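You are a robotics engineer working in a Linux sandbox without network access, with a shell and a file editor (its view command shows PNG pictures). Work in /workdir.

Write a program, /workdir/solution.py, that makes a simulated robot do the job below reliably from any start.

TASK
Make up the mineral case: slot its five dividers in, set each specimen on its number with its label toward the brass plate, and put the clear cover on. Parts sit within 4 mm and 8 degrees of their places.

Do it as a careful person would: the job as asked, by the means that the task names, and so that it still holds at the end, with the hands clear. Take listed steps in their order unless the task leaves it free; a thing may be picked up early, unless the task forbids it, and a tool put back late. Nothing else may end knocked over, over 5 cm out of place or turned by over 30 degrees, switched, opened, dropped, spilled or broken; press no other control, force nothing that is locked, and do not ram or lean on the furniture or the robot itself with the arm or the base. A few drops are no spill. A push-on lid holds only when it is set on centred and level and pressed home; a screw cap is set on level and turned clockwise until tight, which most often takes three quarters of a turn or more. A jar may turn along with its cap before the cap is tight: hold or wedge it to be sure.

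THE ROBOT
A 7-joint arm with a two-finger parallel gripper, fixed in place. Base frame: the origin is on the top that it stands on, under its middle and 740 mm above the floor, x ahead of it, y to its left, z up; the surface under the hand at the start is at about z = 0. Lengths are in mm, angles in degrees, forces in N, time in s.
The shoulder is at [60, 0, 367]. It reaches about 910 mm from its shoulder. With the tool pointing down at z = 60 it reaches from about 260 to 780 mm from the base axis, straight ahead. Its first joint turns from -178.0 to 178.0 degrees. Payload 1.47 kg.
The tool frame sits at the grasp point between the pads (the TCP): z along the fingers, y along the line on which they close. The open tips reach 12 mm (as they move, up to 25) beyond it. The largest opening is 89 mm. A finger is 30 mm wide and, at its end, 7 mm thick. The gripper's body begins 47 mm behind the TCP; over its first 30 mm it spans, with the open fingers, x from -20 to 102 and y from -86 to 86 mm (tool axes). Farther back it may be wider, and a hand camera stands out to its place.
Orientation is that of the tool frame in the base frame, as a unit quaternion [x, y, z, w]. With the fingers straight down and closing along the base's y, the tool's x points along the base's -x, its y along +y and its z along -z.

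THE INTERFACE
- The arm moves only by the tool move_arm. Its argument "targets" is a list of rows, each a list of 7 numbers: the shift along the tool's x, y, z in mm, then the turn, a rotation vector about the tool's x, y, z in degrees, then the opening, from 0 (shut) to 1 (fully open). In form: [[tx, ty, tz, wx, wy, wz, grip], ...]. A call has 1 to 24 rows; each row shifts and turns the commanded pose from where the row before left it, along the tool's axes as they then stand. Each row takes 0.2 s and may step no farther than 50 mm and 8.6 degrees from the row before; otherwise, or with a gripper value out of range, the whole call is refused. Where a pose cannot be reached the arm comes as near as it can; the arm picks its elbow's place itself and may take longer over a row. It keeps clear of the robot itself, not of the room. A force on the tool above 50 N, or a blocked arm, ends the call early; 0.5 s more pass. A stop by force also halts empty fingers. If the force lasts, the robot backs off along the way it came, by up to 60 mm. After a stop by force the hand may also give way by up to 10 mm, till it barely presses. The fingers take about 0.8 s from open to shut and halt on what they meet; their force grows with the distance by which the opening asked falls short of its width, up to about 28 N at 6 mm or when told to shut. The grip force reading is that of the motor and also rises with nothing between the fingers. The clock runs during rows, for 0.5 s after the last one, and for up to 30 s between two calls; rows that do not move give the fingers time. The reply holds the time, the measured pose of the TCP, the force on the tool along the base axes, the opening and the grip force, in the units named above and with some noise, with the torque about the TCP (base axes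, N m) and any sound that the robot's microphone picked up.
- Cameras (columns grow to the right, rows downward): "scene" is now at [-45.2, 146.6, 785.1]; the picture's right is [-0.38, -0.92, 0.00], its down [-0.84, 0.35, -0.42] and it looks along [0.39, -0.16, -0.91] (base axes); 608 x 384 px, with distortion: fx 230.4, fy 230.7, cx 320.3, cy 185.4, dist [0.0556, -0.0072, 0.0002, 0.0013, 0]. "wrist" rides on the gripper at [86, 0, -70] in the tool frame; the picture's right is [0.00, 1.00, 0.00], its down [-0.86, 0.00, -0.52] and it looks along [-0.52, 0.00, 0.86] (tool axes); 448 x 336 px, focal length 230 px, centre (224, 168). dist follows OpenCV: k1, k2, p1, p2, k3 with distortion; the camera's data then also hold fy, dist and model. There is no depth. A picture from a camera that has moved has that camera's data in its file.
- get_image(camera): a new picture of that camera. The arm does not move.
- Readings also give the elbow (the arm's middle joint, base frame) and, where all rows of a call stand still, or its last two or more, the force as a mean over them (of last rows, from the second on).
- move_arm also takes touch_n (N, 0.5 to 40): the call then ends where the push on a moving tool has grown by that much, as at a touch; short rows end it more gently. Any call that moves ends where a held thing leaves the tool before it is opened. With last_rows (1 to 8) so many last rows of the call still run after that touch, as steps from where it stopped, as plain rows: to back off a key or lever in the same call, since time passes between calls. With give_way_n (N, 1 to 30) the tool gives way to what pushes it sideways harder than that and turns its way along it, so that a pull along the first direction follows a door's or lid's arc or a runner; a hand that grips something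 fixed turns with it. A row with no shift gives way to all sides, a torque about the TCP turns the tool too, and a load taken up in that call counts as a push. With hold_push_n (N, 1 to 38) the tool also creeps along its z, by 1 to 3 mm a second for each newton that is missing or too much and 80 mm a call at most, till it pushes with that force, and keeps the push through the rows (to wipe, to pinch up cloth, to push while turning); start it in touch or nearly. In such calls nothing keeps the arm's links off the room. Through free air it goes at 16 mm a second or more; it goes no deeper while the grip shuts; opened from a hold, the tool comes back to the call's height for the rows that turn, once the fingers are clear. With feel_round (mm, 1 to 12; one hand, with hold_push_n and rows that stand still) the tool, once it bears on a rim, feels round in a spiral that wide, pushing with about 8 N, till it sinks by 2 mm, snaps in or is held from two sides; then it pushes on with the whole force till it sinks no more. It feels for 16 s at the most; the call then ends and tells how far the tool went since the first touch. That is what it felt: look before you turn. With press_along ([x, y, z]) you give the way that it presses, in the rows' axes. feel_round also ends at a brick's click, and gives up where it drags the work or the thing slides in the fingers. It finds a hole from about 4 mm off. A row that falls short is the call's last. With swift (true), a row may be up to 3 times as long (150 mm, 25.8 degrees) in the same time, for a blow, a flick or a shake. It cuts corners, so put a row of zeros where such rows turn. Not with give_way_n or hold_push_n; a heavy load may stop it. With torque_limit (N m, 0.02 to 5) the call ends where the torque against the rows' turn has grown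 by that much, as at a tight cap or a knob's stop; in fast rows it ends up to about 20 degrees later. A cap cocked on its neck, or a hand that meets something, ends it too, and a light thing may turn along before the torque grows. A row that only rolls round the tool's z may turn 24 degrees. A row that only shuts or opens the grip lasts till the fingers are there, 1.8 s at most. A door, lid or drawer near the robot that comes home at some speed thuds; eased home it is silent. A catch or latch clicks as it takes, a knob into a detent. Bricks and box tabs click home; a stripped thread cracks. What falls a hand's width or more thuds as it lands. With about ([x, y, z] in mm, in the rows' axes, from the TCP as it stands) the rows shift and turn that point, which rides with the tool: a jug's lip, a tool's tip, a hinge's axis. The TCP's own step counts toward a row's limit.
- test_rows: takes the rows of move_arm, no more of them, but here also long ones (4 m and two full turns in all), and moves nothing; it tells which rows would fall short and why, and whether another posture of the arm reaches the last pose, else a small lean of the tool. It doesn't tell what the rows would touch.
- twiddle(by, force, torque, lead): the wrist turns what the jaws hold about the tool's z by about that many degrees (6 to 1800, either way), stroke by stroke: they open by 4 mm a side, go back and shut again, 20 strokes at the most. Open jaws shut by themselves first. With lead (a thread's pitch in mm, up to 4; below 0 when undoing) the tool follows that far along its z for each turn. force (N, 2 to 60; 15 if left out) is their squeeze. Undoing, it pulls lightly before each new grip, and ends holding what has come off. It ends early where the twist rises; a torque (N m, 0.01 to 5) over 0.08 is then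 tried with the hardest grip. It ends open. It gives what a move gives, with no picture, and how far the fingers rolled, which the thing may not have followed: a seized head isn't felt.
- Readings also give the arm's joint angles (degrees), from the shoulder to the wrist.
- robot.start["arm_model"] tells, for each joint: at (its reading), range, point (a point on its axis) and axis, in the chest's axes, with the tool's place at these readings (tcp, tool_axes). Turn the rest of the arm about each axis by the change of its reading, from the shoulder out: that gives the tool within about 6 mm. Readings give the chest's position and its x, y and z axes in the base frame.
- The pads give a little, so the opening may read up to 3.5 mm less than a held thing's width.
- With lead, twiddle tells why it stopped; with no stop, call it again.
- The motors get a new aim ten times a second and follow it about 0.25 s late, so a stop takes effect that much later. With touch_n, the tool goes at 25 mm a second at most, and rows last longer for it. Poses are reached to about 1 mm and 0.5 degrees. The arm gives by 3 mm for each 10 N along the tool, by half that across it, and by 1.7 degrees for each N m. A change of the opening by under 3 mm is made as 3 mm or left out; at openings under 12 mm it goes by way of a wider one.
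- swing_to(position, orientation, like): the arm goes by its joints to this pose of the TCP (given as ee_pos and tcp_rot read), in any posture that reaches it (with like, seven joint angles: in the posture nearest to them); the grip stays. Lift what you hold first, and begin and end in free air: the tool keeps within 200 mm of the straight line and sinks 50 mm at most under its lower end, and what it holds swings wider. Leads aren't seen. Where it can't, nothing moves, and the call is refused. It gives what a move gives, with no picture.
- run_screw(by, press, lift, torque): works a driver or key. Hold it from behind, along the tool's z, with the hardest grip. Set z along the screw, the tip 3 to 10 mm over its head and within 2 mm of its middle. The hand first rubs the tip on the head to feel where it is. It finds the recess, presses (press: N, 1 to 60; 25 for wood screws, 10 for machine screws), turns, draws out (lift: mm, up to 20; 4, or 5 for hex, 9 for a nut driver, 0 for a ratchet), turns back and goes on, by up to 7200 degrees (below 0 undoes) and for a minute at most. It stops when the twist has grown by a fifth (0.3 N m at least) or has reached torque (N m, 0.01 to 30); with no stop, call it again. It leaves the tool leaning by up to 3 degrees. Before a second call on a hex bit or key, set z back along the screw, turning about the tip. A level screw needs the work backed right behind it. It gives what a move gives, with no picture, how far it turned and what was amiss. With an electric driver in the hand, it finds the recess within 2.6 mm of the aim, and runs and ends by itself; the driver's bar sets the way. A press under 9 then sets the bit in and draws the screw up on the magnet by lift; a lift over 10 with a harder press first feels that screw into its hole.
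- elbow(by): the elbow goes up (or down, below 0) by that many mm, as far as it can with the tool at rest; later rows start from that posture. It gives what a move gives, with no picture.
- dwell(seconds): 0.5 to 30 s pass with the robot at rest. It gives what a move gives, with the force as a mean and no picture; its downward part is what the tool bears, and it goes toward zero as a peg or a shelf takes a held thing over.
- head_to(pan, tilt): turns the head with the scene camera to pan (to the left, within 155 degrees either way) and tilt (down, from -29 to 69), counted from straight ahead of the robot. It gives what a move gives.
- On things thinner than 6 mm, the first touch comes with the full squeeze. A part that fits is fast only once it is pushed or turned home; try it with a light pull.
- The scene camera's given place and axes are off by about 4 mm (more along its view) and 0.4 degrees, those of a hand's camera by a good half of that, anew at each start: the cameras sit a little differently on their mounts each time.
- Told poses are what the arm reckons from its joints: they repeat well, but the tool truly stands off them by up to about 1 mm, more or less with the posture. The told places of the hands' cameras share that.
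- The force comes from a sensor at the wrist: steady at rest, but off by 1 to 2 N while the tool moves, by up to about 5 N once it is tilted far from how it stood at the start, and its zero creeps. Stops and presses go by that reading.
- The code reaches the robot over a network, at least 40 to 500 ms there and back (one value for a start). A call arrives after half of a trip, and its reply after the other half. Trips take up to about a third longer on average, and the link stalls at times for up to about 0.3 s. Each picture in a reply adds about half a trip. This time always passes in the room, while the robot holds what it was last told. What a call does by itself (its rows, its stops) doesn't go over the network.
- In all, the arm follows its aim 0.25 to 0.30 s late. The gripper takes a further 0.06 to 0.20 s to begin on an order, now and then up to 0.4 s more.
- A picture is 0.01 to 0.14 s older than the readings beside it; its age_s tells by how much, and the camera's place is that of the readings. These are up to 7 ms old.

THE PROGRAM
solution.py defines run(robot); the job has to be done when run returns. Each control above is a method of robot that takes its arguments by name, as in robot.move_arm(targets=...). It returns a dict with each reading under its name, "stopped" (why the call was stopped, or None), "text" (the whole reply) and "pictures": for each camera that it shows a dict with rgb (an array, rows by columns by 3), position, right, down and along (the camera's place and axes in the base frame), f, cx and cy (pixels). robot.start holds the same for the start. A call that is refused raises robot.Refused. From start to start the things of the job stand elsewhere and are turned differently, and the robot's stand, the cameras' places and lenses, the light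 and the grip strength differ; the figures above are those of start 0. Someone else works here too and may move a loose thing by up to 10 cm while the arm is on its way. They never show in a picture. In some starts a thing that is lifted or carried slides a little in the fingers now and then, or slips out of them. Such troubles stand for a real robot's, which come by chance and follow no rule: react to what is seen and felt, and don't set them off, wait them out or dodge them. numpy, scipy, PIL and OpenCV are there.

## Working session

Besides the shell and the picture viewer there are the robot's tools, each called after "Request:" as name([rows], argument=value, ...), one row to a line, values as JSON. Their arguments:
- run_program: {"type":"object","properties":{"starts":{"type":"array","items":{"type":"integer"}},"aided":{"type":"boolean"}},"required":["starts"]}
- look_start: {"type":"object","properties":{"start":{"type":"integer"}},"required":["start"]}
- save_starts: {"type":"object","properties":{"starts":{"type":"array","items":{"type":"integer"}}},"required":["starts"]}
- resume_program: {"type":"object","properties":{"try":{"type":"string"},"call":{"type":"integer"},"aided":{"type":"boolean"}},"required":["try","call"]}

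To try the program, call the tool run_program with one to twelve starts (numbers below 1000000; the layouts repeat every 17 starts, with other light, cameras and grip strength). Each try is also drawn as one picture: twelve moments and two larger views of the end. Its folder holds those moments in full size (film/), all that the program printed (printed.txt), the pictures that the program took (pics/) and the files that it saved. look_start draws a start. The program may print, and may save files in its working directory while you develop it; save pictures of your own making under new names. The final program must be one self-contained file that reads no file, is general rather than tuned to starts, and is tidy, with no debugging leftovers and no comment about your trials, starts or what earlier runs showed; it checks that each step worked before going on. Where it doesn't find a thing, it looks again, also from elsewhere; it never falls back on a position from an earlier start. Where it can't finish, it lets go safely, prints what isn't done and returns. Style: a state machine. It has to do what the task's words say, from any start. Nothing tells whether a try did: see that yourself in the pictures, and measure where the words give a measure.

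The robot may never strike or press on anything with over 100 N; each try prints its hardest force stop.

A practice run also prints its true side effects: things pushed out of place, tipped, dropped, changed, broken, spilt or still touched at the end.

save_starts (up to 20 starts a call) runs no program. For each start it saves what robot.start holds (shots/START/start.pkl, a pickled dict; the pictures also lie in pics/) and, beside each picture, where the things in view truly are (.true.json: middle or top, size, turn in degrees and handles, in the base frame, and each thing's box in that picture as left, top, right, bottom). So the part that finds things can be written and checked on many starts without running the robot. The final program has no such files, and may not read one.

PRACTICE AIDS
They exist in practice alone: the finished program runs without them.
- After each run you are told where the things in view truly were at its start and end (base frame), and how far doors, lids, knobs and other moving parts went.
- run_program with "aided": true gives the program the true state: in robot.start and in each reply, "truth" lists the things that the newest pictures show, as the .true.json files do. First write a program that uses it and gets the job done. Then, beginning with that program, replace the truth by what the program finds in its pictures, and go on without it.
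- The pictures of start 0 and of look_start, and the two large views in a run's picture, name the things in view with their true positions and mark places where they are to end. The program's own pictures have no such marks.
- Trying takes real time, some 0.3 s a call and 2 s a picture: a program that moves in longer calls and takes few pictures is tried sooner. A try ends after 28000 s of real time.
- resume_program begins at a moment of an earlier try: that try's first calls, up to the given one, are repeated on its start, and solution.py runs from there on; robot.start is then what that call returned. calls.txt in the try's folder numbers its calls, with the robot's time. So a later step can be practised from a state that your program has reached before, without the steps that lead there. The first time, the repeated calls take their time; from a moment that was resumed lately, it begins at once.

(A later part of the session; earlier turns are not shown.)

```bash
cd /workdir && cat src/n_scene.py
```

```text
# ---------------------------------------------------------------- knowing where things are

WANTED = {'long': 1, 'specimen': 10, 'cover': 1, 'short': 4}
LEAST_SCORE = {'long': 0.55, 'specimen': 0.35, 'cover': 0.55, 'short': 0.47}
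LEAST_QUALITY = {'long': 0.42, 'specimen': 0.4, 'cover': 0.38, 'short': 0.42, 'case': 0.35}
TURN_DOUBT = {'long': 0.4, 'specimen': 2.0, 'cover': 0.4, 'short': 0.8, 'case': 0.4}    # degrees to a millimetre


class Scene:
    """What is known of the room, the case and the parts, and the ways of looking for them."""

    def __init__(self, arm):
        self.arm = arm
        start = arm.robot.start['pictures']
        self.first_pictures = [Picture(start['scene']), Picture(start['wrist'], gap=arm.gap)]
        self.room = Room(find_bench(self.first_pictures)[1])
        self.expect_anything(True)
        self.scale, self.shapes = 1.0, make_shapes(1.0)
        self.case, self.case_pictures = None, []
        self.parts, self.overviews, self.proposals, self.rejected = [], [], [], []
        self.load = None

    def expect_anything(self, unknown):
        """While parts are unaccounted for, the hand keeps above the height of the tallest."""
        self.room.things['unknown'] = [Box(self.room.bench, (-700, -500, -50), (700, 500, KNOB_TOP - 8))] * unknown

    def place(self, part, T):
        part.T = T
        self.room.things[part] = part.boxes()

    def forget(self, part):
        self.room.things.pop(part, None)
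        if part in self.parts:
            self.parts.remove(part)

    def missing(self):
        return [kind for kind, count in WANTED.items() if sum(part.kind == kind for part in self.parts) < count]

    def seat(self, part):
        return self.case @ seat_in_case(part.kind, part.number, self.scale)

    def place_case(self, T):
        for part in self.parts:
            if part.seated:
                self.place(part, T @ inv(self.case) @ part.T)
        self.case = T
        self.room.things['case'] = [Box(T, *self.scale * np.array(bulk)) for bulk in [slab(PLINTH, 0, FLOOR)] + wall_slabs()]

    def hiders(self, subject):
        boxes = [PLATE, COLUMN, self.room.leaflet]
        for name, more in self.room.things.items():
            if name not in (subject, 'unknown') and getattr(name, 'kind', None) != 'cover':
                boxes += more
        return boxes

    def fit(self, part, pictures, doubt, guess=None):
        """Fits a part that stands level, within about doubt millimetres of where it is thought to be."""
        spread = (doubt, doubt, 0.25, 0, 0, doubt * TURN_DOUBT[part.kind])
        guess = part.T if guess is None else guess
        near = [box for box in self.hiders(part) if box.distance(guess[:3, 3]) < 200]
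        fit = Fit(self.shapes[part.kind], guess, pictures, spread, hiders=near)
        fit.T[2, 3] = guess[2, 3]
        fit.good = fit.quality > LEAST_QUALITY[part.kind] and fit.count >= 14
        return fit

    def look(self, target, distance, leans=(25, 10, 40, -10), yaws=range(0, 360, 20)):
        """A picture of a point from about this distance; None if the hand can't get there."""
        for farther, tries in ((1, leans), (1.25, (25, 5, 45, -15, -35, 65))):
            views = viewpoints(self.room, np.asarray(target), distance * farther, self.arm.gap, tries, yaws, self.arm.q)
            for _, q in views[:2] + views[2:14:3]:
                if self.arm.travel(self.room, q, self.load):
                    return self.arm.picture()
        return None

    def overview(self, target, distance):
        picture = self.look(target, distance)
        if picture is not None:
            self.overviews.append(picture)
        return picture

    def measure_room(self):
        room = self.room
        self.overview(apply(room.bench, (0, -20, 0)), 470)
        room.bench = find_bench(self.first_pictures + self.overviews)[1]
        fit_room(room, self.overviews)
        room.slack = 25.0
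        for side in (-330, 330):
            self.overview(apply(room.bench, (side, -10, 0)), 470)
        if fit_room(room, self.overviews) < 0.2:
            raise Setback('the mat is not where it seemed to be')
        room.slack = 0.0
        self.expect_anything(True)

    def spot_case(self, pictures):
        """The case's rough pose in any of these pictures, or None."""
        fits = []
        for picture in pictures:
            for _, T in candidates('case', self.room, picture)[:2]:
                for other_way in (0, 180):
                    for shift in (-6, 6):
                        guess = T @ upright(0, shift, 0, other_way)
                        if self.case is None or abs(wrap(yaw_of(guess) - yaw_of(self.case))) < 90:
                            fit = Fit(self.shapes['case'], guess, [picture], (4, 4, 0, 0, 0, 1.5), hiders=(PLATE, COLUMN))
                            digits = len(digit_spots(picture, fit.T)) if fit.quality > 0.3 else 0
                            fits.append((fit.quality * min(1, fit.count / 60) + digits / 40, fit.T))
        score, T = max(fits, key=lambda fit: fit[0], default=(0, None))
        return T if score > LEAST_QUALITY['case'] else None

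    def measure_case(self, rough):
        """Looks at the empty case from all sides, which also tells how the camera sits on the hand."""
        middle, heading = apply(rough, (0, 0, FLOOR)), yaw_of(rough)
        for turn, distance, leans in ((90, 200, (0, 12, -15)), (0, 240, (28, 15, 40)), (270, 200, (28, 12, 40)),
                                      (180, 240, (0, 15, -15))):
            picture = self.look(middle, distance, leans, heading + turn + np.array([0, -20, 20, -40, 40]))
            if picture is not None:
                self.case_pictures.append(picture)
        self.case = rough
        self.calibrate()

    def calibrate(self, table=None):
        found = calibrate(self.case_pictures + self.overviews[:3], self.case, table)
        if found is None or found[3] > 0.2:
            self.case = None
            raise Setback('the numbers in the case are not clear')
        self.arm.mount, case, self.scale, _ = found
        for picture in self.case_pictures + self.overviews + [p for part in self.parts for p in part.pictures]:
            picture.mount = self.arm.mount
        self.room.bench[2, 3] = case[2, 3]
        self.shapes = make_shapes(self.scale)
        self.place_case(case)
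        for part in self.parts:
            part.T[2, 3] = case[2, 3]
            self.place(part, self.fit(part, part.pictures, 1.0).T)

    def is_taken(self, part):
        """Whether a part would stand inside the case or another part."""
        low, high = np.array(part.slabs()[0], float)
        points = apply(part.T, np.linspace((0.9 * low[0], 0, 3), (0.9 * high[0], 0, 3), 7))
        boxes = [boxes[0] for name, boxes in self.room.things.items() if boxes and name not in (part, 'unknown')]
        inside = np.array([box.distance(points) < 3 for box in boxes]).any(0)
        return inside.mean() > 0.4 or not self.room.on_bench(part.T[:3, 3], 5)

    def propose(self, picture):
        """Notes the places where a picture seems to show parts of the kinds that are missing."""
        for kind in self.missing():
            for score, T in candidates(kind, self.room, picture)[:25]:
                part = Part(kind, T)
                if score < LEAST_SCORE[kind] or (kind != 'cover' and self.is_taken(part)):
                    continue
                guesses = [T @ upright(0, 0, 0, yaw) for yaw in range(0, 180, 4)] if kind == 'cover' else [T]
                fit = max((self.fit(part, [picture], 4 if kind == 'cover' else 2.5, guess) for guess in guesses),
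                          key=lambda fit: fit.quality * min(1, fit.count / 45))
                if fit.quality > LEAST_QUALITY[kind] - 0.06:
                    part.T = fit.T
                    self.proposals.append((score + fit.quality, part))

    def next_proposal(self):
        """The most likely of the noted places that is still of interest, or None."""
        missing = self.missing()
        self.proposals = [(merit, part) for merit, part in self.proposals
                          if part.kind in missing and not self.is_taken(part)
                          and not any(kind == part.kind and apart(T, part.T) < 5 for kind, T in self.rejected)]
        if not self.proposals:
            return None
        kind = min((part.kind for _, part in self.proposals), key=missing.index)
        best = max(merit for merit, part in self.proposals if part.kind == kind)
        likely = [(merit, part) for merit, part in self.proposals if part.kind == kind and merit > min(best, 1.35) - 0.2]
        _, nearest = min(likely, key=lambda proposal: apart(proposal[1].T, self.arm.T))
        chosen = max((proposal for proposal in likely if apart(proposal[1].T, nearest.T) < 45), key=lambda p: p[0])
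        self.proposals = [proposal for proposal in self.proposals if proposal is not chosen]
        return chosen[1]

    def close_view(self, part, attempt):
        heading, sideways = yaw_of(part.T), np.array([0, 15, -15, 30, -30, 180, 195, 165, 210, 150])
        if part.kind == 'specimen':
            leans = ((25, 12, 38), (12, 0, 38), (38, 0, -15))[attempt % 3]
            label = apply(part.T, (0, -6, BASE_HEIGHT))
            yaws = range(0, 360, 20) if attempt == 0 else heading + 90 + np.arange(-80, 81, 20)
            return self.look(label, 185, leans, yaws)
        distance = {'short': 190, 'long': 215, 'cover': 235}[part.kind]
        leans = ((25, 12, 38), (8, 38, -8))[attempt % 2]
        top = apply(part.T, (0, 0, part.slabs()[0][1][2]))
        picture = self.look(top, distance, leans, heading + 90 + sideways + 40 * (attempt % 2))
        return picture or self.look(top, distance + 50, leans)

    def inspect(self, part):
        """Looks closely at a part, to be sure of it and of its pose; returns whether it is there."""
        part.pictures, doubts = [], 0
        for attempt in range(4):
            picture = self.close_view(part, attempt)
            fit = picture and self.fit(part, [picture], 3.0)
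            if not (fit and fit.good) or (part.kind in HALF_LENGTH and not ends_sharply([picture], part.kind, fit.T, self.scale)):
                doubts += 1
                if doubts > 1 + len(part.pictures) or (fit and fit.count > 20 and fit.quality < 0.25):
                    return False
                continue
            part.pictures.append(picture)
            part.T = fit.T if len(part.pictures) == 1 else self.fit(part, part.pictures, 1.0, fit.T).T
            if part.kind == 'specimen':
                part.number = read_label(part.pictures, part.T, self.scale)
                if part.number is not None:
                    return True
            elif part.kind != 'cover' or len(part.pictures) > 1:
                return True
        return False

    def admit(self, part):
        """Takes an inspected part into the list, in place of an older record of the same one."""
        for other in self.parts[:]:
            if other.kind == part.kind != 'short' and other.number == part.number:
                part.failures = other.failures
                self.forget(other)
        self.parts.append(part)
        self.place(part, part.T)

    def least_seen(self, distance):
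        """The middle of the largest stretch of bench that no overview has shown well; None if none is left."""
        grid = plane_grid(raised(self.room.bench, BASE_HEIGHT), 1200, 860, 20)
        unseen = self.room.on_bench(grid, 22) & (np.linalg.norm(grid - SHOULDER, axis=-1) < 1000)
        unseen &= PLATE.distance(grid + 70 * UP) > 0
        for picture in self.overviews:
            ray = picture.eye - grid
            near = (np.linalg.norm(ray, axis=-1) < 1.25 * distance) & (unit(ray)[..., 2] > 0.72)
            unseen &= ~ndimage.binary_erosion(picture.covers(grid, self.room) & near, np.ones((3, 3)), border_value=1)
        for target in self.tried:
            unseen &= np.linalg.norm(grid - target, axis=-1) > 70
        if unseen.sum() < 3:
            return None
        density = ndimage.gaussian_filter(unseen.astype(float), distance / 90, mode='constant') * unseen
        self.tried.append(grid[np.unravel_index(np.argmax(density), density.shape)])
        return self.tried[-1]

    def find_parts(self, hint=None):
        """Looks over the bench, again and from nearer, until every part is found; returns whether all are."""
        if hint is not None:
            self.overviews, self.proposals, self.rejected = [], [], []
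            self.overview(hint, 330)
        fresh, self.tried = self.overviews[:], []
        for distance in (470, 330, 250):
            while True:
                for picture in fresh:
                    self.propose(picture)
                while (part := self.next_proposal()) is not None:
                    guess = part.T
                    if self.inspect(part):
                        self.admit(part)
                    else:
                        self.rejected.append((part.kind, guess))
                        log('rejected', part.kind, guess[:3, 3])
                if not self.missing():
                    return True
                target = self.least_seen(distance)
                if target is None:
                    break
                log('overview', distance, target, self.missing())
                fresh = list(filter(None, [self.overview(target, distance)]))
            fresh, self.tried, self.rejected = [], [], []
        return False
```

```bash
cd /workdir && cat src/a_geometry.py src/b_room.py
```

```text
from functools import lru_cache

import cv2
import numpy as np
from scipy import ndimage
from scipy.optimize import least_squares, linear_sum_assignment
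from scipy.spatial.transform import Rotation

# ---------------------------------------------------------------- geometry


def rot(axis, angle):
    """Rotation matrices about a coordinate axis (0, 1, 2) for angles of any shape."""
    a = np.radians(np.asarray(angle, float))
    i, j = (axis + 1) % 3, (axis + 2) % 3
    m = np.zeros(a.shape + (3, 3))
    m[..., axis, axis] = 1
    m[..., i, i] = m[..., j, j] = np.cos(a)
    m[..., j, i] = np.sin(a)
    m[..., i, j] = -np.sin(a)
    return m


def pose(R=np.eye(3), p=(0, 0, 0)):
    T = np.eye(4)
    T[:3, :3], T[:3, 3] = R, p
    return T


def upright(x, y, z, yaw=0.0):
    return pose(rot(2, yaw), (x, y, z))


def inv(T):
    return pose(T[:3, :3].T, -T[:3, :3].T @ T[:3, 3])


def apply(T, points):
    return np.asarray(points, float) @ T[:3, :3].T + T[:3, 3]


def shifted(T, offset):
    """The pose moved along the base axes."""
    return pose(T[:3, :3], T[:3, 3] + offset)


def raised(T, height):
    return shifted(T, (0, 0, height))


def from_vector(v):
    """The pose for a shift and a rotation vector."""
    return pose(cv2.Rodrigues(np.radians(np.asarray(v[3:6], float)))[0], v[:3])


def turn_of(T):
    return Rotation.from_matrix(T[:3, :3]).as_rotvec(degrees=True)


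def between(A, B, share):
    """The pose at this share of the straight way from A to B."""
    step = inv(A) @ B
    return A @ from_vector(share * np.r_[step[:3, 3], turn_of(step)])


def yaw_of(T):
    return np.degrees(np.arctan2(T[1, 0] - T[0, 1], T[0, 0] + T[1, 1]))


def tilt_of(T):
    return np.degrees(np.arccos(np.clip(T[2, 2], -1, 1)))


def apart(A, B):
    """Level distance between two poses."""
    return np.linalg.norm(A[:2, 3] - B[:2, 3])


def wrap(angle, period=360):
    return (np.asarray(angle) + period / 2) % period - period / 2


def unit(v):
    return v / np.linalg.norm(v, axis=-1, keepdims=True)


def tool_down(yaw, lean=0.0):
    """Fingers down, closing along the turned y; a lean tips them towards the camera's side."""
    return rot(2, yaw) @ np.diag([-1.0, 1, -1]) @ rot(1, lean)


# ---------------------------------------------------------------- the arm

SHOULDER = np.array([60.0, 0, 367])
JOINT_AXES = (2, 1, 2, 1, 2, 1, 2)
LINKS = np.array([[0, 0, 0], [0, 0, 293], [52.5, 0, 0], [-77.5, 0, 342.5], [0, 0, 0], [-76, 0, 97], [0, 0, 149.8]])
LIMITS = np.array([[-175, 175], [-116, 118], [-175, 175], [-3, 181], [-175, 175], [-95, 178], [-175, 175]], float)
FLANGE_TO_TOOL = np.diag([-1.0, -1, 1])
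FULL_OPENING = 89.0
CAMERA_IN_TOOL = pose(np.array([[0, -0.8565, -0.5162], [1, 0, 0], [0, -0.5162, 0.8565]]), (86, 0, -70))


def link_frames(q):
    """Axes and origins of the seven joints and of the tool, for rows of joint angles."""
    q = np.atleast_2d(q)
    R, p = np.tile(np.eye(3), (len(q), 1, 1)), np.tile(SHOULDER, (len(q), 1))
    axes, origins = [], []
    for k in range(7):
        R = R @ rot(JOINT_AXES[k], q[:, k])
        axes.append(R)
        origins.append(p)
        p = p + R @ LINKS[k]
    return np.stack(axes + [R @ FLANGE_TO_TOOL], 1), np.stack(origins + [p], 1)


def tool_pose(q):
    R, p = link_frames(q)
    return pose(R[0, 7], p[0, 7])


def postures(T, step=3.0):
    """All postures that reach a tool pose, sampled over the last joint's angle."""
    q7 = np.arange(-171, 171.1, step)
    R6 = T[:3, :3] @ FLANGE_TO_TOOL @ rot(2, -q7)
    reach = T[:3, 3] - R6 @ (LINKS[5] + LINKS[6]) - SHOULDER
    upper, fore = LINKS[1] + LINKS[2], LINKS[3]
    bend = ((reach ** 2).sum(1) - upper @ upper - fore @ fore) / (2 * np.linalg.norm(upper) * np.linalg.norm(fore))
    q4 = np.degrees(np.arccos(np.clip(bend, -1, 1)) + np.arctan2(upper[0], upper[2]) - np.arctan2(fore[0], fore[2]))
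    reach4 = rot(1, -q4) @ upper + fore
    reach6 = np.einsum('nji,nj->ni', R6, reach)
    sin5 = -reach6[:, 1] / reach4[:, 0]
    ok = (np.abs(bend) < 1) & (np.abs(sin5) < 1)
    q7, R6, q4, reach4, reach6, sin5 = (v[ok] for v in (q7, R6, q4, reach4, reach6, sin5))
    found = []
    for q5 in (np.degrees(np.arcsin(sin5)), wrap(180 - np.degrees(np.arcsin(sin5)))):
        q6 = wrap(np.degrees(np.arctan2(reach4[:, 0] * np.cos(np.radians(q5)), reach4[:, 2])
                             - np.arctan2(reach6[:, 0], reach6[:, 2])))
        R3 = R6 @ rot(1, -q6) @ rot(2, -q5) @ rot(1, -q4)
        q1 = np.degrees(np.arctan2(R3[:, 1, 2], R3[:, 0, 2]))
        q2 = np.degrees(np.arccos(np.clip(R3[:, 2, 2], -1, 1)))
        q3 = np.degrees(np.arctan2(R3[:, 2, 1], -R3[:, 2, 0]))
        found.append(np.stack([q1, q2, q3, q4, q5, q6, q7], 1))
        found.append(np.stack([wrap(q1 + 180), -q2, wrap(q3 + 180), q4, q5, q6, q7], 1))
    q = np.concatenate(found)
    return q[((q > LIMITS[:, 0] + 3) & (q < LIMITS[:, 1] - 3)).all(1)]


def follow(q, T):
    """The postures nearest to the rows of q that reach T, and which of them do."""
    q = np.array(np.atleast_2d(q), float)
    for _ in range(12):
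        R, p = link_frames(q)
        turn = Rotation.from_matrix(T[:3, :3] @ R[:, 7].transpose(0, 2, 1)).as_rotvec()
        error = np.hstack([(T[:3, 3] - p[:, 7]) / 300, turn])
        size = np.linalg.norm(error, axis=1, keepdims=True)
        if size.max() < 2e-4:
            break
        axes = np.stack([R[:, k, :, JOINT_AXES[k]] for k in range(7)], 1)
        J = np.concatenate([np.cross(axes, p[:, 7:] - p[:, :7]) / 300, axes], 2)
        error *= np.minimum(1, 0.25 / (size + 1e-9))
        q += np.degrees(J @ np.linalg.solve(J.transpose(0, 2, 1) @ J + 1e-3 * np.eye(6), error[..., None]))[..., 0]
    return q, size[:, 0] < 2e-3


def strain(q):
    """How awkward postures are: near a joint's end, stretched out, or with the elbow off to a side."""
    room = np.minimum(q - LIMITS[:, 0], LIMITS[:, 1] - q)
    cost = (np.maximum(0, 14 - room) ** 2).sum(1) / 40 + np.maximum(0, 55 - q[:, 3]) ** 2 / 150
    cost += np.maximum(0, q[:, 3] - 162) / 8 + np.maximum(0, -q[:, 5] - 10) / 10
    return cost + (q[:, 2] / 60) ** 2 + (q[:, 4] / 70) ** 2 + np.maximum(0, -q[:, 1] - 25) / 10


def tip_reach(gap):
    """How far the fingertips stand beyond the TCP at an opening."""
    return float(np.interp(gap, (0, 18, 30, 45, 67, 89), (24.2, 25, 24.8, 23.4, 19.2, 12)))


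@lru_cache(None)
def hand_spheres(gap):
    """The hand as rows of x, y, z, radius in the tool frame."""
    half, tip = gap / 2, tip_reach(gap)
    finger = [(x, half + y, tip - 2, 2) for x in np.linspace(-13, 13, 7) for y in (2, 5)]
    finger += [(x, half + 3.5, tip - 8.5, 3.5) for x in (-11.5, -4, 4, 11.5)]
    finger += [(x, half + 7, tip - back, 7) for x in (-8, 8) for back in (19, 31, 43)]
    finger += [(0, half + 9, tip - 54, 14), (0, min(half + 40, 72), tip - 68, 12), (0, 26, -74, 30), (0, 20, -110, 36)]
    finger = np.array(finger, float)
    rest = [(0, 0, -155, 40), (-38, 0, -106, 24), (97, 0, -84, 24), (60, 0, -110, 14)]
    return np.vstack([finger, finger * (1, -1, 1, 1), rest])


# Rows of link, x, y, z, radius; those from ARM_NEAR_HAND on can meet the robot's own column.
ARM_SPHERES = np.array([
    (1, 0, 0, 130, 58), (1, 0, 0, 220, 58), (3, 0, 35, 0, 60), (3, 0, -35, 0, 60), (3, -65, 0, 80, 58),
    (3, -77, 0, 165, 52), (4, 0, 35, -90, 46), (4, 0, -35, -90, 46), (5, 0, 40, 0, 45), (5, 0, -40, 0, 45),
    (5, 0, 0, 0, 45), (5, -76, 0, 0, 46), (5, -76, 0, 50, 44)], float)
ARM_NEAR_HAND = 5


# ---------------------------------------------------------------- keeping clear of things

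OWN_MARGIN = 17.0       # what the arm keeps from the robot's own stand
ROOM_MARGIN = 12.0      # ... and from the walls and the leaflet
WALL_SIDE, WALL_BACK, BENCH_FRONT = 600.0, 378.0, -420.0    # from the middle of the mat
LEAFLET_FOOT, LEAFLET_SLOPE, LEAFLET_RATIO = 178.0, 54.5, 0.78


class Box:
    def __init__(self, T, low, high):
        low, high = np.asarray(low, float), np.asarray(high, float)
        self.T, self.half = T @ pose(p=(low + high) / 2), (high - low) / 2
        extent = np.abs(self.T[:3, :3]) @ self.half
        self.low, self.high = self.T[:3, 3] - extent, self.T[:3, 3] + extent

    def distance(self, points):
        d = np.abs((points - self.T[:3, 3]) @ self.T[:3, :3]) - self.half
        return np.linalg.norm(np.maximum(d, 0), axis=-1) + np.minimum(d.max(-1), 0)

    def hides(self, eye, points):
        """Which points lie behind the box as seen from the eye."""
        back = inv(self.T)
        start = apply(back, eye)
        ray = apply(back, points) - start
        ray = np.where(np.abs(ray) < 1e-6, 1e-6, ray)
        a, b = (-self.half - start) / ray, (self.half - start) / ray
        enter, leave = np.minimum(a, b).max(-1), np.maximum(a, b).min(-1)
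        return (enter < leave) & (enter < 1) & (leave > 0)


PLATE = Box(np.eye(4), (-135, -135, 70), (135, 195, 100))
COLUMN = Box(np.eye(4), (10, -55, 100), (110, 55, 420))


def post_distance(points, x, y, top, radius):
    above = np.maximum(points[..., 2] - top, 0)
    return np.sqrt((points[..., 0] - x) ** 2 + (points[..., 1] - y) ** 2 + above ** 2) - radius


def stand_distance(points):
    return np.minimum(PLATE.distance(points), post_distance(points, SHOULDER[0], 0, SHOULDER[2], 50))


def pole_distance(points):
    return post_distance(points, -100, 160, 850, 32)


class Room:
    """The bench with its walls and leaflet, and the loose things on it as lists of boxes by name.

    slack is extra room left to the walls and the leaflet while their places are known only roughly.
    """

    def __init__(self, bench):
        self.bench, self.slack, self.things = bench, 60.0, {}
        self.set_leaflet(bench @ upright(0, LEAFLET_FOOT, 0), 420)

    @property
    def table(self):
        return self.bench[2, 3]

    def set_leaflet(self, foot, width):
        board = foot @ pose(rot(0, LEAFLET_SLOPE))
        self.leaflet = Box(board, (-width / 2, 0, -200), (width / 2, LEAFLET_RATIO * width, 0))

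    def fixed_distance(self, points):
        local = apply(inv(self.bench), points)
        walls = np.minimum(WALL_SIDE - np.abs(local[..., 0]), WALL_BACK - local[..., 1])
        return np.minimum(walls, self.leaflet.distance(points)) - self.slack

    def on_bench(self, points, inset=0.0):
        """Which points lie over the open top of the bench."""
        level = np.concatenate([points[..., :2], np.full(points.shape[:-1] + (1,), self.table + 5)], -1)
        return ((self.fixed_distance(level) + self.slack > inset) & (np.hypot(points[..., 0], points[..., 1]) > 115)
                & (apply(inv(self.bench), points)[..., 1] > BENCH_FRONT + inset))

    def things_distance(self, points, ignore=()):
        """Distance to the nearest loose thing or the table, exact up to 40 mm."""
        nearest = points[..., 2] - self.table
        low = nearest < 125
        close = points[low]
        if len(close):
            best, first, last = nearest[low], close.min(0) - 40, close.max(0) + 40
            for name, boxes in self.things.items():
                for box in () if name in ignore else boxes:
                    if (box.low < last).all() and (box.high > first).all():
                        best = np.minimum(best, box.distance(close))
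            nearest[low] = best
        return nearest

    def hand_clearance(self, R, p, gap, margin, ignore=(), load=None):
        """Room to spare around the hand and its load at tool poses; margin is asked from loose things."""
        spheres = hand_spheres(round(gap * 2) / 2)
        points = np.einsum('nij,mj->nmi', R, spheres[:, :3]) + p[:, None]
        spare = np.minimum(np.minimum(stand_distance(points), pole_distance(points)) - OWN_MARGIN,
                           self.fixed_distance(points) - ROOM_MARGIN)
        spare = (np.minimum(spare, self.things_distance(points, ignore) - margin) - spheres[:, 3]).min(1)
        if load is not None:
            points = np.einsum('nij,mj->nmi', R, load) + p[:, None]
            loose = self.things_distance(points, ignore)
            hard = np.minimum(stand_distance(points), self.fixed_distance(points))
            spare = np.minimum(spare, np.minimum(loose - margin, hard - min(margin, 3)).min(1))
        return spare

    def clearance_at(self, T, gap, margin, ignore=(), load=None):
        return self.hand_clearance(T[None, :3, :3], T[None, :3, 3], gap, margin, ignore, load)[0]

    def arm_clearance(self, q):
        R, p = link_frames(q)
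        link = ARM_SPHERES[:, 0].astype(int)
        points = np.einsum('nmij,mj->nmi', R[:, link], ARM_SPHERES[:, 1:4]) + p[:, link]
        spare = np.minimum(self.fixed_distance(points) - ROOM_MARGIN, points[..., 2] - self.table - 80)
        spare = np.minimum(spare, pole_distance(points) - OWN_MARGIN)
        near = points[:, ARM_NEAR_HAND:]
        spare[:, ARM_NEAR_HAND:] = np.minimum(spare[:, ARM_NEAR_HAND:], stand_distance(near) - OWN_MARGIN)
        return (spare - ARM_SPHERES[:, 4]).min(1)

    def hidden(self, eye, points):
        return PLATE.hides(eye, points) | COLUMN.hides(eye, points) | self.leaflet.hides(eye, points)

    def posture(self, poses, near=None):
        """The easiest posture for the first pose from which the others are reached too: (cost, angles) or None."""
        q = postures(poses[0])
        if not len(q):
            return None
        cost = strain(q) + (0 if near is None else np.abs(q - near).sum(1) / 250)
        best = np.argsort(cost)[:90]
        q, cost = q[best], cost[best]
        spare = self.arm_clearance(q)
        q, cost, spare = q[spare > 0], cost[spare > 0], spare[spare > 0]
        if not len(q):
            return None
        now = q
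        for T in poses[1:]:
            now, reached = follow(now, T)
            reached &= ((now > LIMITS[:, 0] + 2) & (now < LIMITS[:, 1] - 2)).all(1)
            spare = np.minimum(spare, np.where(reached, self.arm_clearance(now), -1))
            cost = np.maximum(cost, strain(now))
        cost = np.where(spare > 0, cost + np.maximum(0, 20 - spare) / 8, np.inf)
        best = np.argmin(cost)
        return (cost[best], q[best]) if np.isfinite(cost[best]) else None

    def way_is_clear(self, way, gap, load):
        """Whether the straight legs in the joints between these postures are free and keep a load upright.

        Only near the two ends may the arm be as close to things as it is there.
        """
        legs = [np.linspace(a, b, int(np.abs(b - a).max() / 2.0) + 3) for a, b in zip(way, way[1:])]
        q = np.concatenate(legs)
        R, p = (frames[:, 7] for frames in link_frames(q))
        if load is not None and (R[:, 2] @ R[[0, -1], 2].T).max(1).min() < np.cos(np.radians(12)):
            return False
        for leg in np.split(p, np.cumsum([len(leg) for leg in legs])[:-1]):
            astray = np.linalg.norm(leg - np.linspace(leg[0], leg[-1], len(leg)), axis=1).max()
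            if astray > 150 or leg[:, 2].min() < min(leg[0, 2], leg[-1, 2]) - 35:
                return False
        travel = np.r_[0, np.cumsum(np.linalg.norm(np.diff(p, axis=0), axis=1))]

        def enough(spare, wanted):
            leaving = min(spare[0], wanted) - 1.5 + travel / 8
            arriving = min(spare[-1], wanted) - 1.5 + (travel[-1] - travel) / 8
            return (spare >= np.minimum(np.minimum(leaving, arriving), wanted)).all()

        return enough(self.arm_clearance(q), 10) and enough(self.hand_clearance(R, p, gap, 8, load=load), 6)

    def route(self, start, goal, gap, load=None):
        """Postures to pass on the way from start to goal, the goal included; None if no way is found."""
        if self.way_is_clear([start, goal], gap, load):
            return [goal]
        A, B = tool_pose(start), tool_pose(goal)
        rng = np.random.default_rng(0)
        patterns = ((0.5,), (0.0,), (1.0,), (0.3, 0.7), (0.0, 1.0), (0.0, 0.5, 1.0), (0.2, 0.4, 0.6, 0.8))
        for trial in range(420):
            spread, way = 20 + 0.7 * trial, [start]
            for share in patterns[trial % len(patterns)]:
                q = start + share * (goal - start)
                T = tool_pose(q)
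                if load is not None:
                    up = T[:3, :3] @ (A[2, :3] + share * (B[2, :3] - A[2, :3]))
                    T[:3, :3] = Rotation.align_vectors([(0, 0, 1)], [up])[0].as_matrix() @ T[:3, :3]
                place = A[:3, 3] + share * (B[:3, 3] - A[:3, 3])
                to_middle = apply(self.bench, (0, -40, 0))[:2] - place[:2]
                outward = unit(place[:2] - SHOULDER[:2]) * max(0, 340 - np.linalg.norm(place[:2] - SHOULDER[:2]))
                pull = rng.random() * np.clip(outward + 0.5 * rng.random() * to_middle, -2 * spread, 2 * spread)
                T[:3, 3] = place + np.r_[pull + rng.normal(0, spread / 4, 2), rng.random() * spread]
                q, reached = follow(q + rng.normal(0, spread / 12, 7), T)
                if not reached[0] or (q < LIMITS[:, 0] + 3).any() or (q > LIMITS[:, 1] - 3).any():
                    break
                way.append(q[0])
            else:
                if self.way_is_clear(way + [goal], gap, load):
                    return way[1:] + [goal]
        return None
```

```bash
cd /workdir && cat src/c_see.py src/d_fit.py src/e_parts.py
```

```text
# ---------------------------------------------------------------- pictures

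# What the fingers hide in the hand camera's picture: boxes of x, y (from the pad's face) and z (from the tip).
FINGER_BOXES = (((-16, -1, -14), (16, 8, 1)), ((-16, -1, -50), (16, 15, -11)), ((-18, -9, -75), (18, 24, -45)),
                ((-12, 0, -85), (12, 55, -55)))


def corners(low, high):
    return np.array([(x, y, z) for x in (low[0], high[0]) for y in (low[1], high[1]) for z in (low[2], high[2])], float)


class Picture:
    """A camera's picture with its pose; gap is the opening of the fingers in a hand camera's picture."""

    def __init__(self, data, mount=np.eye(4), gap=None):
        self.data, self.gap = data, gap
        right, along = unit(np.asarray(data['right'], float)), unit(np.asarray(data['along'], float))
        axes = Rotation.from_matrix(np.stack([right, data['down'], along], 1)).as_matrix()
        self.told = pose(axes, data['position'])
        self.mount = mount
        self.rgb = np.asarray(data['rgb'], np.float32)
        self.log = np.log(self.rgb + 6)
        self.free = np.ones(self.rgb.shape[:2], np.uint8)
        if gap is not None:
            for side in (1, -1):
                for low, high in FINGER_BOXES:
                    box = (corners(low, high) + (0, gap / 2, tip_reach(gap))) * (1, side, 1)
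                    outline = self.pixels(apply(inv(CAMERA_IN_TOOL @ mount), box))
                    cv2.fillConvexPoly(self.free, cv2.convexHull(np.int32(np.round(outline))), 0)
            self.free = cv2.erode(self.free, np.ones((5, 5), np.uint8))

    @property
    def camera(self):
        return self.told @ self.mount

    @property
    def eye(self):
        return self.camera[:3, 3]

    def pixels(self, local):
        """Pixel coordinates of points in the camera's own axes."""
        data = self.data
        depth = np.maximum(local[..., 2], 1.0)
        x, y = local[..., 0] / depth, local[..., 1] / depth
        if 'dist' in data:
            k1, k2, p1, p2, k3 = data['dist']
            r2 = np.minimum(x * x + y * y, 4)
            gain = 1 + r2 * (k1 + r2 * (k2 + r2 * k3))
            x, y = x * gain + 2 * p1 * x * y + p2 * (r2 + 2 * x * x), y * gain + p1 * (r2 + 2 * y * y) + 2 * p2 * x * y
        return np.stack([data['cx'] + data['f'] * x, data['cy'] + data.get('fy', data['f']) * y], -1) - 0.5

    def project(self, points):
        return self.pixels(apply(inv(self.camera), points))

    def sample(self, image, uv, border=cv2.BORDER_REPLICATE, method=cv2.INTER_LINEAR):
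        flat = np.clip(uv.reshape(-1, uv.shape[-2], 2), -1e4, 1e4).astype(np.float32)
        out = cv2.remap(image, flat[..., 0], flat[..., 1], method, borderMode=border)
        return out.reshape(uv.shape[:-1] + image.shape[2:])

    def shows(self, uv):
        return self.sample(self.free, uv, cv2.BORDER_CONSTANT) > 0

    def covers(self, points, room):
        """Which points are in plain view."""
        ahead = (points - self.eye) @ self.camera[:3, 2] > 30
        return ahead & self.shows(self.project(points)) & ~room.hidden(self.eye, points)

    def flatten(self, grid, room=None):
        """The logarithms of the colours at a grid of points, and which of the points are in view."""
        uv = self.project(grid)
        seen = self.shows(uv)
        if room is not None:
            seen &= ~room.hidden(self.eye, grid)
        return self.sample(self.log, uv), seen


def plane_grid(T, width, height, step):
    """Points in a pose's xy plane: columns run along its x, rows along its y."""
    x = (np.arange(int(width / step) | 1) - (int(width / step) | 1) // 2) * step
    y = (np.arange(int(height / step) | 1) - (int(height / step) | 1) // 2) * step
    return apply(T, np.stack(np.meshgrid(x, y, [0.0]), -1)[:, :, 0])


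def oblong(x0, y0, x1, y1):
    return [(x0, y0), (x1, y0), (x1, y1), (x0, y1)]


def circle(radius, count=12):
    return radius / np.cos(np.pi / count) * rot(2, np.arange(count) * 360 / count)[:, :2, 0]


def sides_of(outline, inside_higher=True):
    """The sides of an outline, each with the higher values to its left."""
    sides = list(zip(outline, np.roll(outline, -1, 0)))
    return sides if inside_higher else [side[::-1] for side in sides]


def slopes(channel, seen, blur, strong):
    """The direction in which a channel rises, of length near 1 at clear edges, as an image of x and y."""
    smooth = cv2.GaussianBlur(channel, (0, 0), blur)
    g = np.stack([cv2.Sobel(smooth, cv2.CV_32F, 1, 0), cv2.Sobel(smooth, cv2.CV_32F, 0, 1)], -1) / 8
    inner = cv2.erode(seen.astype(np.uint8), np.ones((5, 5), np.uint8))
    return g / np.sqrt((g ** 2).sum(-1, keepdims=True) + strong ** 2) * inner[..., None], inner


def outline_scores(slope, sides, yaw, step):
    """At every place, how well the channel rises to the left of these sides, turned by yaw (1 at best)."""
    turn = rot(2, yaw)[:2, :2]
    half = int(np.abs(np.reshape(sides, (-1, 2)) @ turn.T).max() / step) + 2
    kernel, count = np.zeros((2 * half + 1, 2 * half + 1, 2), np.float32), 0
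    for a, b in np.array(sides, float):
        n = int(np.linalg.norm(b - a) / step) + 1
        points = np.rint((a + (b - a) * (np.arange(n)[:, None] + 0.5) / n) @ turn.T / step).astype(int) + half
        np.add.at(kernel, (points[:, 1], points[:, 0]), turn @ unit(np.array([a[1] - b[1], b[0] - a[0]])))
        count += n
    return sum(cv2.filter2D(slope[..., k], -1, kernel[..., k] / count, borderType=cv2.BORDER_CONSTANT) for k in (0, 1))


def peaks(slope, sides, yaws, grid, least, spacing):
    """The places on a grid where an outline matches, best first: (score, pose)."""
    step = np.linalg.norm(grid[0, 1] - grid[0, 0])
    heading = np.degrees(np.arctan2(*(grid[0, 1] - grid[0, 0])[1::-1]))
    best, turn = np.full(grid.shape[:2], -1, np.float32), np.zeros(grid.shape[:2])
    for yaw in yaws:
        score = outline_scores(slope, sides, yaw, step)
        turn[score > best] = yaw
        best = np.maximum(best, score)
    tops = np.argwhere((best > least) & (best == ndimage.maximum_filter(best, 2 * int(spacing / step) + 1)))
    found = [(best[tuple(at)], upright(*grid[tuple(at)], heading + turn[tuple(at)])) for at in tops]
    return sorted(found, key=lambda peak: -peak[0])


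# ---------------------------------------------------------------- fitting edge models to pictures

BRIGHTER, DARKER, EITHER, UNSEEN = 1, -1, 0, 2     # how a thing or its top face stands out at an edge
UP = np.array([0.0, 0, 1])


def prism_edges(outline, bottom, top, silhouette, rim, corner=UNSEEN, foot=None):
    """Edges of an upright prism as (start, end, left face, right face, look as an outline, look between faces)."""
    edges, count = [], len(outline)
    points = np.c_[outline, np.zeros(count)]
    for k in range(count):
        a, b, c = points[k], points[(k + 1) % count], points[(k + 2) % count]
        side, following = unit(np.cross(b - a, UP)), unit(np.cross(c - b, UP))
        edges.append((a + top * UP, b + top * UP, UP, side, silhouette, rim))
        edges.append((a + bottom * UP, b + bottom * UP, side, -UP, silhouette if foot is None else foot, UNSEEN))
        edges.append((b + bottom * UP, b + top * UP, side, following, silhouette, corner))
    return edges


def patch_edges(outline, height, look):
    """Edges of a flat, level patch."""
    points = np.c_[outline, np.full(len(outline), height)]
    return [(a, b, UP, UP, UNSEEN, look) for a, b in zip(points, np.roll(points, -1, 0))]


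class Shape:
    """A thing's edges, cut into short pieces, and the solid boxes (low, high) that can hide them."""

    def __init__(self, edges, solids=(), piece=7.0, scale=1.0, contrast=0.07):
        self.contrast, rows = contrast, []
        for number, (a, b, *rest) in enumerate(edges):
            a, b = scale * np.asarray(a, float), scale * np.asarray(b, float)
            count = max(1, round(np.linalg.norm(b - a) / piece))
            rows += [(a + (b - a) * (k + 0.5) / count, (b - a) / count / 2, *rest, number) for k in range(count)]
        self.middle, self.half, self.left, self.right, self.outline, self.inner, self.edge = map(np.array, zip(*rows))
        self.solids = [scale * np.array(solid, float) for solid in solids]


def edge_evidence(shape, T, picture, pivot, spread, hiders):
    """Looks across every visible piece for steps in colour.

    Gives the pieces' numbers, their motion in pixels per unit of the pose, and the steps' places and strengths.
    """
    eye = apply(inv(T), picture.eye)
    sight = unit(eye - shape.middle)
    left, right = (sight * shape.left).sum(1), (sight * shape.right).sum(1)
    look = np.where((left > 0) & (right > 0), shape.inner, shape.outline)
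    sign = np.where(left > 0, look, -look)
    middle, half = apply(T, shape.middle), shape.half @ T[:3, :3].T
    visible = (np.maximum(left, right) > 0.03) & (look != UNSEEN)
    visible &= (middle - picture.eye) @ picture.camera[:3, 2] > 30
    lifted = middle + 0.6 * unit(picture.eye - middle)
    for box in [Box(T, *solid) for solid in shape.solids] + list(hiders):
        visible &= ~box.hides(picture.eye, lifted)
    centre = picture.project(middle)
    along = (picture.project(middle + half) - picture.project(middle - half)) / 2
    visible &= np.linalg.norm(along, axis=1) > 0.7
    visible &= picture.shows(centre[:, None] + along[:, None] * np.array([-0.8, 0.8])[:, None]).all(1)
    index = np.flatnonzero(visible)
    if not len(index):
        return index, np.zeros((0, 6)), np.zeros((0, 5)), np.zeros((0, 5))
    middle, centre, along, sign = middle[index], centre[index], along[index], sign[index]
    across = unit(along[:, ::-1] * (1, -1))
    axes = pivot[:3, :3].T[:, None]
    motion = np.concatenate([axes + 0 * middle, np.radians(1) * np.cross(axes, middle - pivot[:3, 3])])
    J = ((picture.project(middle + 0.1 * motion) - centre) * across).sum(-1).T / 0.1
    reach = np.clip(2.2 * np.linalg.norm(J * spread, axis=1).max(), 0, 36) + 4
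    offsets = np.arange(-np.ceil(reach), np.ceil(reach) + 0.1, 0.5)
    uv = (centre[:, None, None] + along[:, None, None] * np.linspace(-0.9, 0.9, 11)[:, None, None]
          + across[:, None, None] * offsets[:, None])
    profile = picture.sample(picture.rgb, uv, method=cv2.INTER_CUBIC).mean(1)
    slope = ndimage.gaussian_filter1d(profile, 1.2, axis=1, order=1, mode='nearest') * 2
    step = np.where(sign[:, None] == EITHER, np.sqrt((slope ** 2).mean(2)), sign[:, None] * slope.mean(2))
    contrast = step / (ndimage.gaussian_filter1d(profile.mean(2), 3, axis=1, mode='nearest') + 25)
    before, here, after = step[:, :-2], step[:, 1:-1], step[:, 2:]
    peak = (here > before) & (here >= after) & picture.shows(uv[:, 5, 1:-1])
    strength = np.where(peak, np.maximum(contrast[:, 1:-1], 0), 0)
    strength = strength ** 1.5 / (strength ** 1.5 + shape.contrast ** 1.5)
    place = offsets[1:-1] + 0.25 * (before - after) / np.minimum(before - 2 * here + after, -1e-6)
    best = np.argsort(-strength, axis=1)[:, :5]
    return index, J, np.take_along_axis(place, best, 1) * peak.any(), np.take_along_axis(strength, best, 1)


class Fit:
    """The pose at which a shape's edges agree best with pictures, near a guess.

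    spread gives the guess's doubt along and about the pivot's axes. quality is the share of the visible
    edges that were found, count the number of visible pieces, doubt what is left of the spread.
    """

    def __init__(self, shape, guess, pictures, spread, pivot=None, hiders=()):
        pivot = guess if pivot is None else pivot
        spread = np.maximum(np.asarray(spread, float), 1e-3)
        self.T, self.quality, self.count, self.move, self.doubt = guess, 0.0, 0, np.zeros(6), spread
        for starts, window in ((self.scattered, spread), (self.along_axes, spread), (None, np.minimum(spread, 0.6))):
            frame = pivot @ from_vector(self.move)
            found = [edge_evidence(shape, self.T, picture, frame, window, hiders) for picture in pictures]
            self.pieces, self.J, self.place, self.strength = (np.concatenate(part) for part in zip(*found))
            if len(self.J) < 4:
                return
            moves, blur = starts(spread) if starts else (np.zeros((1, 6)), 0.8)
            for width in np.geomspace(blur, 0.55, 6):
                agree = self.agreement(moves, width)
                share = agree / (agree.sum(-1, keepdims=True) + 0.12) / (0.6 * width + 0.1) ** 2
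                normal = np.einsum('cp,pi,pj->cij', share.sum(-1), self.J, self.J) + np.diag(spread ** -2)
                pull = (share * self.place).sum(-1) @ self.J - self.move / spread ** 2
                moves = np.linalg.solve(normal, pull[..., None])[..., 0]
            agree = self.agreement(moves, 0.75).max(-1)
            best = np.argmax(agree.sum(-1) - 0.1 * (((self.move + moves) / spread) ** 2).sum(1))
            self.move = self.move + moves[best]
            self.T = pivot @ from_vector(self.move) @ inv(pivot) @ guess
        self.agree = agree[best]
        self.quality, self.count = self.agree.mean(), len(self.J)
        self.doubt = np.sqrt(np.diag(np.linalg.inv(normal[best])))

    def agreement(self, moves, width):
        return self.strength * np.exp(-0.5 * ((self.place - (moves @ self.J.T)[..., None]) / width) ** 2)

    def most_promising(self, moves, blur):
        offsets = np.arange(-45, 45.1, 0.25)
        table = (self.strength[:, None] * np.exp(-0.5 * ((self.place[:, None] - offsets[:, None]) / blur) ** 2)).max(-1)
        column = np.clip(np.rint((moves @ self.J.T + 45) * 4).astype(int), 0, len(offsets) - 1)
        score = table[np.arange(len(self.J)), column].sum(1)
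        return np.vstack([np.zeros(6), moves[np.argsort(-score)[:24]]]), blur

    def scattered(self, spread):
        """Starting moves picked from random ones, and how far off they may still be in pixels."""
        reach = np.sqrt(((self.J * spread) ** 2).mean(0))
        blur = np.clip((np.prod(np.maximum(reach, 1)) / 40) ** (1 / max((reach > 1).sum(), 1)), 1.0, 3.5)
        return self.most_promising(np.random.default_rng(1).normal(size=(2000, 6)) * spread, blur)

    def along_axes(self, spread):
        """Starting moves along each axis alone, which find the few edges that fix it."""
        reach = np.abs(self.J * spread).max(0)
        moves = [np.eye(6)[k] * (step * spread[k] - self.move[k]) for k in np.flatnonzero(reach > 0.5)
                 for step in np.linspace(-2.5, 2.5, int(min(reach[k], 14) * 3) + 2)]
        return np.array([np.zeros(6)] + moves), 1.0


# ---------------------------------------------------------------- the parts (each frame lies under the part's middle)

PITCH, FLOOR, WALL_TOP = 48.0, 5.2, 19.0
WELL, WALLS, PLINTH = (-118.5, -46.5, 118.5, 46.5), (-128.5, -56.5, 128.5, 56.5), (-136.5, -76.5, 136.5, 64.5)
BRASS_PLATE = (-50, -75, 50, -62)
DIGITS = np.array([(-96.08, 22.56), (-48.27, 23.16), (0.73, 23.81), (48.84, 23.38), (95.40, 23.98),
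                   (-96.72, -24.09), (-47.92, -20.81), (-0.40, -23.91), (47.85, -23.55), (96.55, -24.51)])
DIVIDER_HEIGHT, DIVIDER_HALF = 18.0, 1.5
HALF_LENGTH = {'short': 49.5, 'long': 121.5}
BASE_HALF, BASE_HEIGHT, CRYSTAL_Y = 21.0, 12.0, 5.0
LABEL = (-19.9, -19.8, 19.9, -10.0)
COVER, COVER_TOP, KNOB_RADIUS, KNOB_TOP = (-131.5, -59.5, 131.5, 59.5), 43.5, 10.7, 66.0

# Each mineral's name, the colour of its crystal against the label's paper (log of red/green, green/blue and
# brightness) and the ink on its label in three bands from left to right.
MINERALS = (
    ('talc', (-0.03, 0.03, -0.1), '13686410000374137522574585443246545530'
     '00385111111485115866852583101385000100' '14695111124697432699522584111267434530'),
    ('gypsum', (0.06, 0.12, -0.1), '13321002333202321321123332233322333320'
     '02552036325425843764555565662567988961' '02442013433234344555545543442345633641'),
    ('calcite', (0.33, 0.5, -0.3), '02331002333231133443223332331231243320'
     '02473048312268874951277123771671495320' '13442014544226632542235553454564464320'),
    ('fluorite', (0.19, -0.55, -0.5), '01221121123332333223332312222122123210'
     '36861386468326747985379967656365266420' '02431244445324435545554555434444333320'),
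    ('apatite', (-0.79, 0.0, -0.6), '03441023113332112422422411321331244331'
     '15564016887478565788724833831761496420' '15531012673266564477446755644664465431'),
    ('feldspar', (0.26, 0.03, -0.2), '01221121123333333343233333222322332221'
     '27762386479657845877977879877998797851' '02321244455555645777667767765564455531'),
    ('quartz', (0.04, 0.03, -0.5), '01200001478312332121122221221121122220'
     '04731037636879458588885887951473267420' '24783126757667237438952786874685446851'),
    ('topaz', (0.11, 0.74, -0.35), '14555200026412565553463113532365675431'
     '26666200038526831277796575786851256310' '15665201468755765664586575368521356851'),
    ('corundum', (0.77, -0.16, -0.8), '01100111111111111111111122211121111110'
     '37841543474467777755788887458846899983' '13310233222323333323444344443422343231'),
    ('diamond', (-0.08, 0.03, -1.0), '02211210122212221122222212211212222210'
     '03646562264577668758988884377868874650' '12312331144433335434434434433422343310'),
)

# Each crystal's height and the ways to pinch it: the turn of the closing line from the specimen's y,
# the width there, and how much less steady that grip is.
CRYSTALS = (
    (37, ((0, 22, 0.5), (90, 24, 0.5))),
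    (37, ((0, 14, 0), (90, 27, 4))),
    (34, ((0, 21, 0), (90, 23, 4))),
    (34, ((0, 21, 0), (90, 21, 0))),
    (37, ((90, 19.5, 0), (30, 19.5, 0.3), (150, 19.5, 0.3))),
    (37, ((0, 19, 0), (90, 24, 0))),
    (39, ((90, 17.5, 0), (30, 17.5, 0.3), (150, 17.5, 0.3))),
    (38, ((0, 19, 0.5), (90, 24, 0.5))),
    (36, ((90, 20, 0), (30, 20, 0.3), (150, 20, 0.3))),
    (34, ((0, 22, 0.5), (90, 24, 0.5))),
)


def slab(outline, bottom, top):
    return (*outline[:2], bottom), (*outline[2:], top)


def wall_slabs():
    (x0, y0, x1, y1), (left, front, right, back) = WALLS, WELL
    return [slab(wall, FLOOR, WALL_TOP) for wall in
            ((x0, y0, x1, front), (x0, back, x1, y1), (x0, y0, left, y1), (right, y0, x1, y1))]


def make_shapes(scale):
    """The edge models of all kinds of part."""
    square = oblong(-BASE_HALF, -BASE_HALF, BASE_HALF, BASE_HALF)
    specimen = prism_edges(square, 0, BASE_HEIGHT, DARKER, BRIGHTER) + patch_edges(oblong(*LABEL), BASE_HEIGHT, BRIGHTER)
    shapes = {'specimen': Shape(specimen, [slab((-10, -4, 10, 14), BASE_HEIGHT, 34)], 6, scale)}
    t, top = DIVIDER_HALF, DIVIDER_HEIGHT
    for kind, half in HALF_LENGTH.items():
        edges = prism_edges(oblong(-half, -t, half, t), 0, top, EITHER, BRIGHTER)
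        if kind == 'short':
            edges += patch_edges(oblong(-2.2, -t, 2.2, t), top, DARKER)[1::2]
        shapes[kind] = Shape(edges, (), 9, scale)
    knob = [edge for k, edge in enumerate(prism_edges(circle(KNOB_RADIUS), COVER_TOP, KNOB_TOP, EITHER, EITHER)) if k % 3 == 0]
    shapes['cover'] = Shape(patch_edges(oblong(*COVER), COVER_TOP, EITHER) + knob, (), 14, scale, contrast=0.025)
    case = prism_edges(oblong(*PLINTH), 0, FLOOR, EITHER, UNSEEN) + patch_edges(oblong(*BRASS_PLATE), FLOOR, EITHER)
    shapes['case'] = Shape(case, wall_slabs(), 9, scale)
    return shapes


class Part:
    """A loose part: where it stands, where it belongs (its seat's number) and how far it has got."""

    def __init__(self, kind, T):
        self.kind, self.T = kind, T
        self.number = 0 if kind in ('long', 'cover') else None
        self.pictures = []      # close views of it where it stands now
        self.seated = False
        self.failures = 0
        self.shunned = []

    def __str__(self):
        if self.kind == 'specimen':
            return 'a specimen' if self.number is None else f'specimen {self.number + 1} ({MINERALS[self.number][0]})'
        return 'the cover' if self.kind == 'cover' else f'a {self.kind} divider'

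    def slabs(self):
        """The part's bulk as boxes (low, high) in its own frame; the first is the one that it stands on."""
        if self.kind == 'specimen':
            top = 39 if self.number is None else CRYSTALS[self.number][0]
            return [slab((-BASE_HALF, -BASE_HALF, BASE_HALF, BASE_HALF), 0, BASE_HEIGHT),
                    slab((-13.5, CRYSTAL_Y - 11, 13.5, CRYSTAL_Y + 11), BASE_HEIGHT, top)]
        if self.kind == 'cover':
            return [slab(COVER, 0, COVER_TOP), slab((-11, -11, 11, 11), COVER_TOP, KNOB_TOP)]
        half = HALF_LENGTH[self.kind]
        return [slab((-half, -DIVIDER_HALF, half, DIVIDER_HALF), 0, DIVIDER_HEIGHT)]

    def boxes(self, T=None):
        return [Box(self.T if T is None else T, *bulk) for bulk in self.slabs()]

    def underside(self):
        """Points along the rim of the part's underside, in its own frame."""
        low, high = self.slabs()[0]
        sides = sides_of(np.array(oblong(*low[:2], *high[:2])))
        points = np.vstack([np.linspace(a, b, int(np.linalg.norm(b - a) / 22) + 1, endpoint=False) for a, b in sides])
        return np.c_[points, np.zeros(len(points))]


def seat_in_case(kind, number, scale):
    """Where a part belongs, in the case's frame."""
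    if kind == 'short':
        return upright((number - 1.5) * PITCH * scale, 0, FLOOR, 90)
    if kind == 'specimen':
        return upright((number % 5 - 2) * PITCH * scale, (0.5 - number // 5) * PITCH * scale, FLOOR)
    return upright(0, 0, FLOOR)
```

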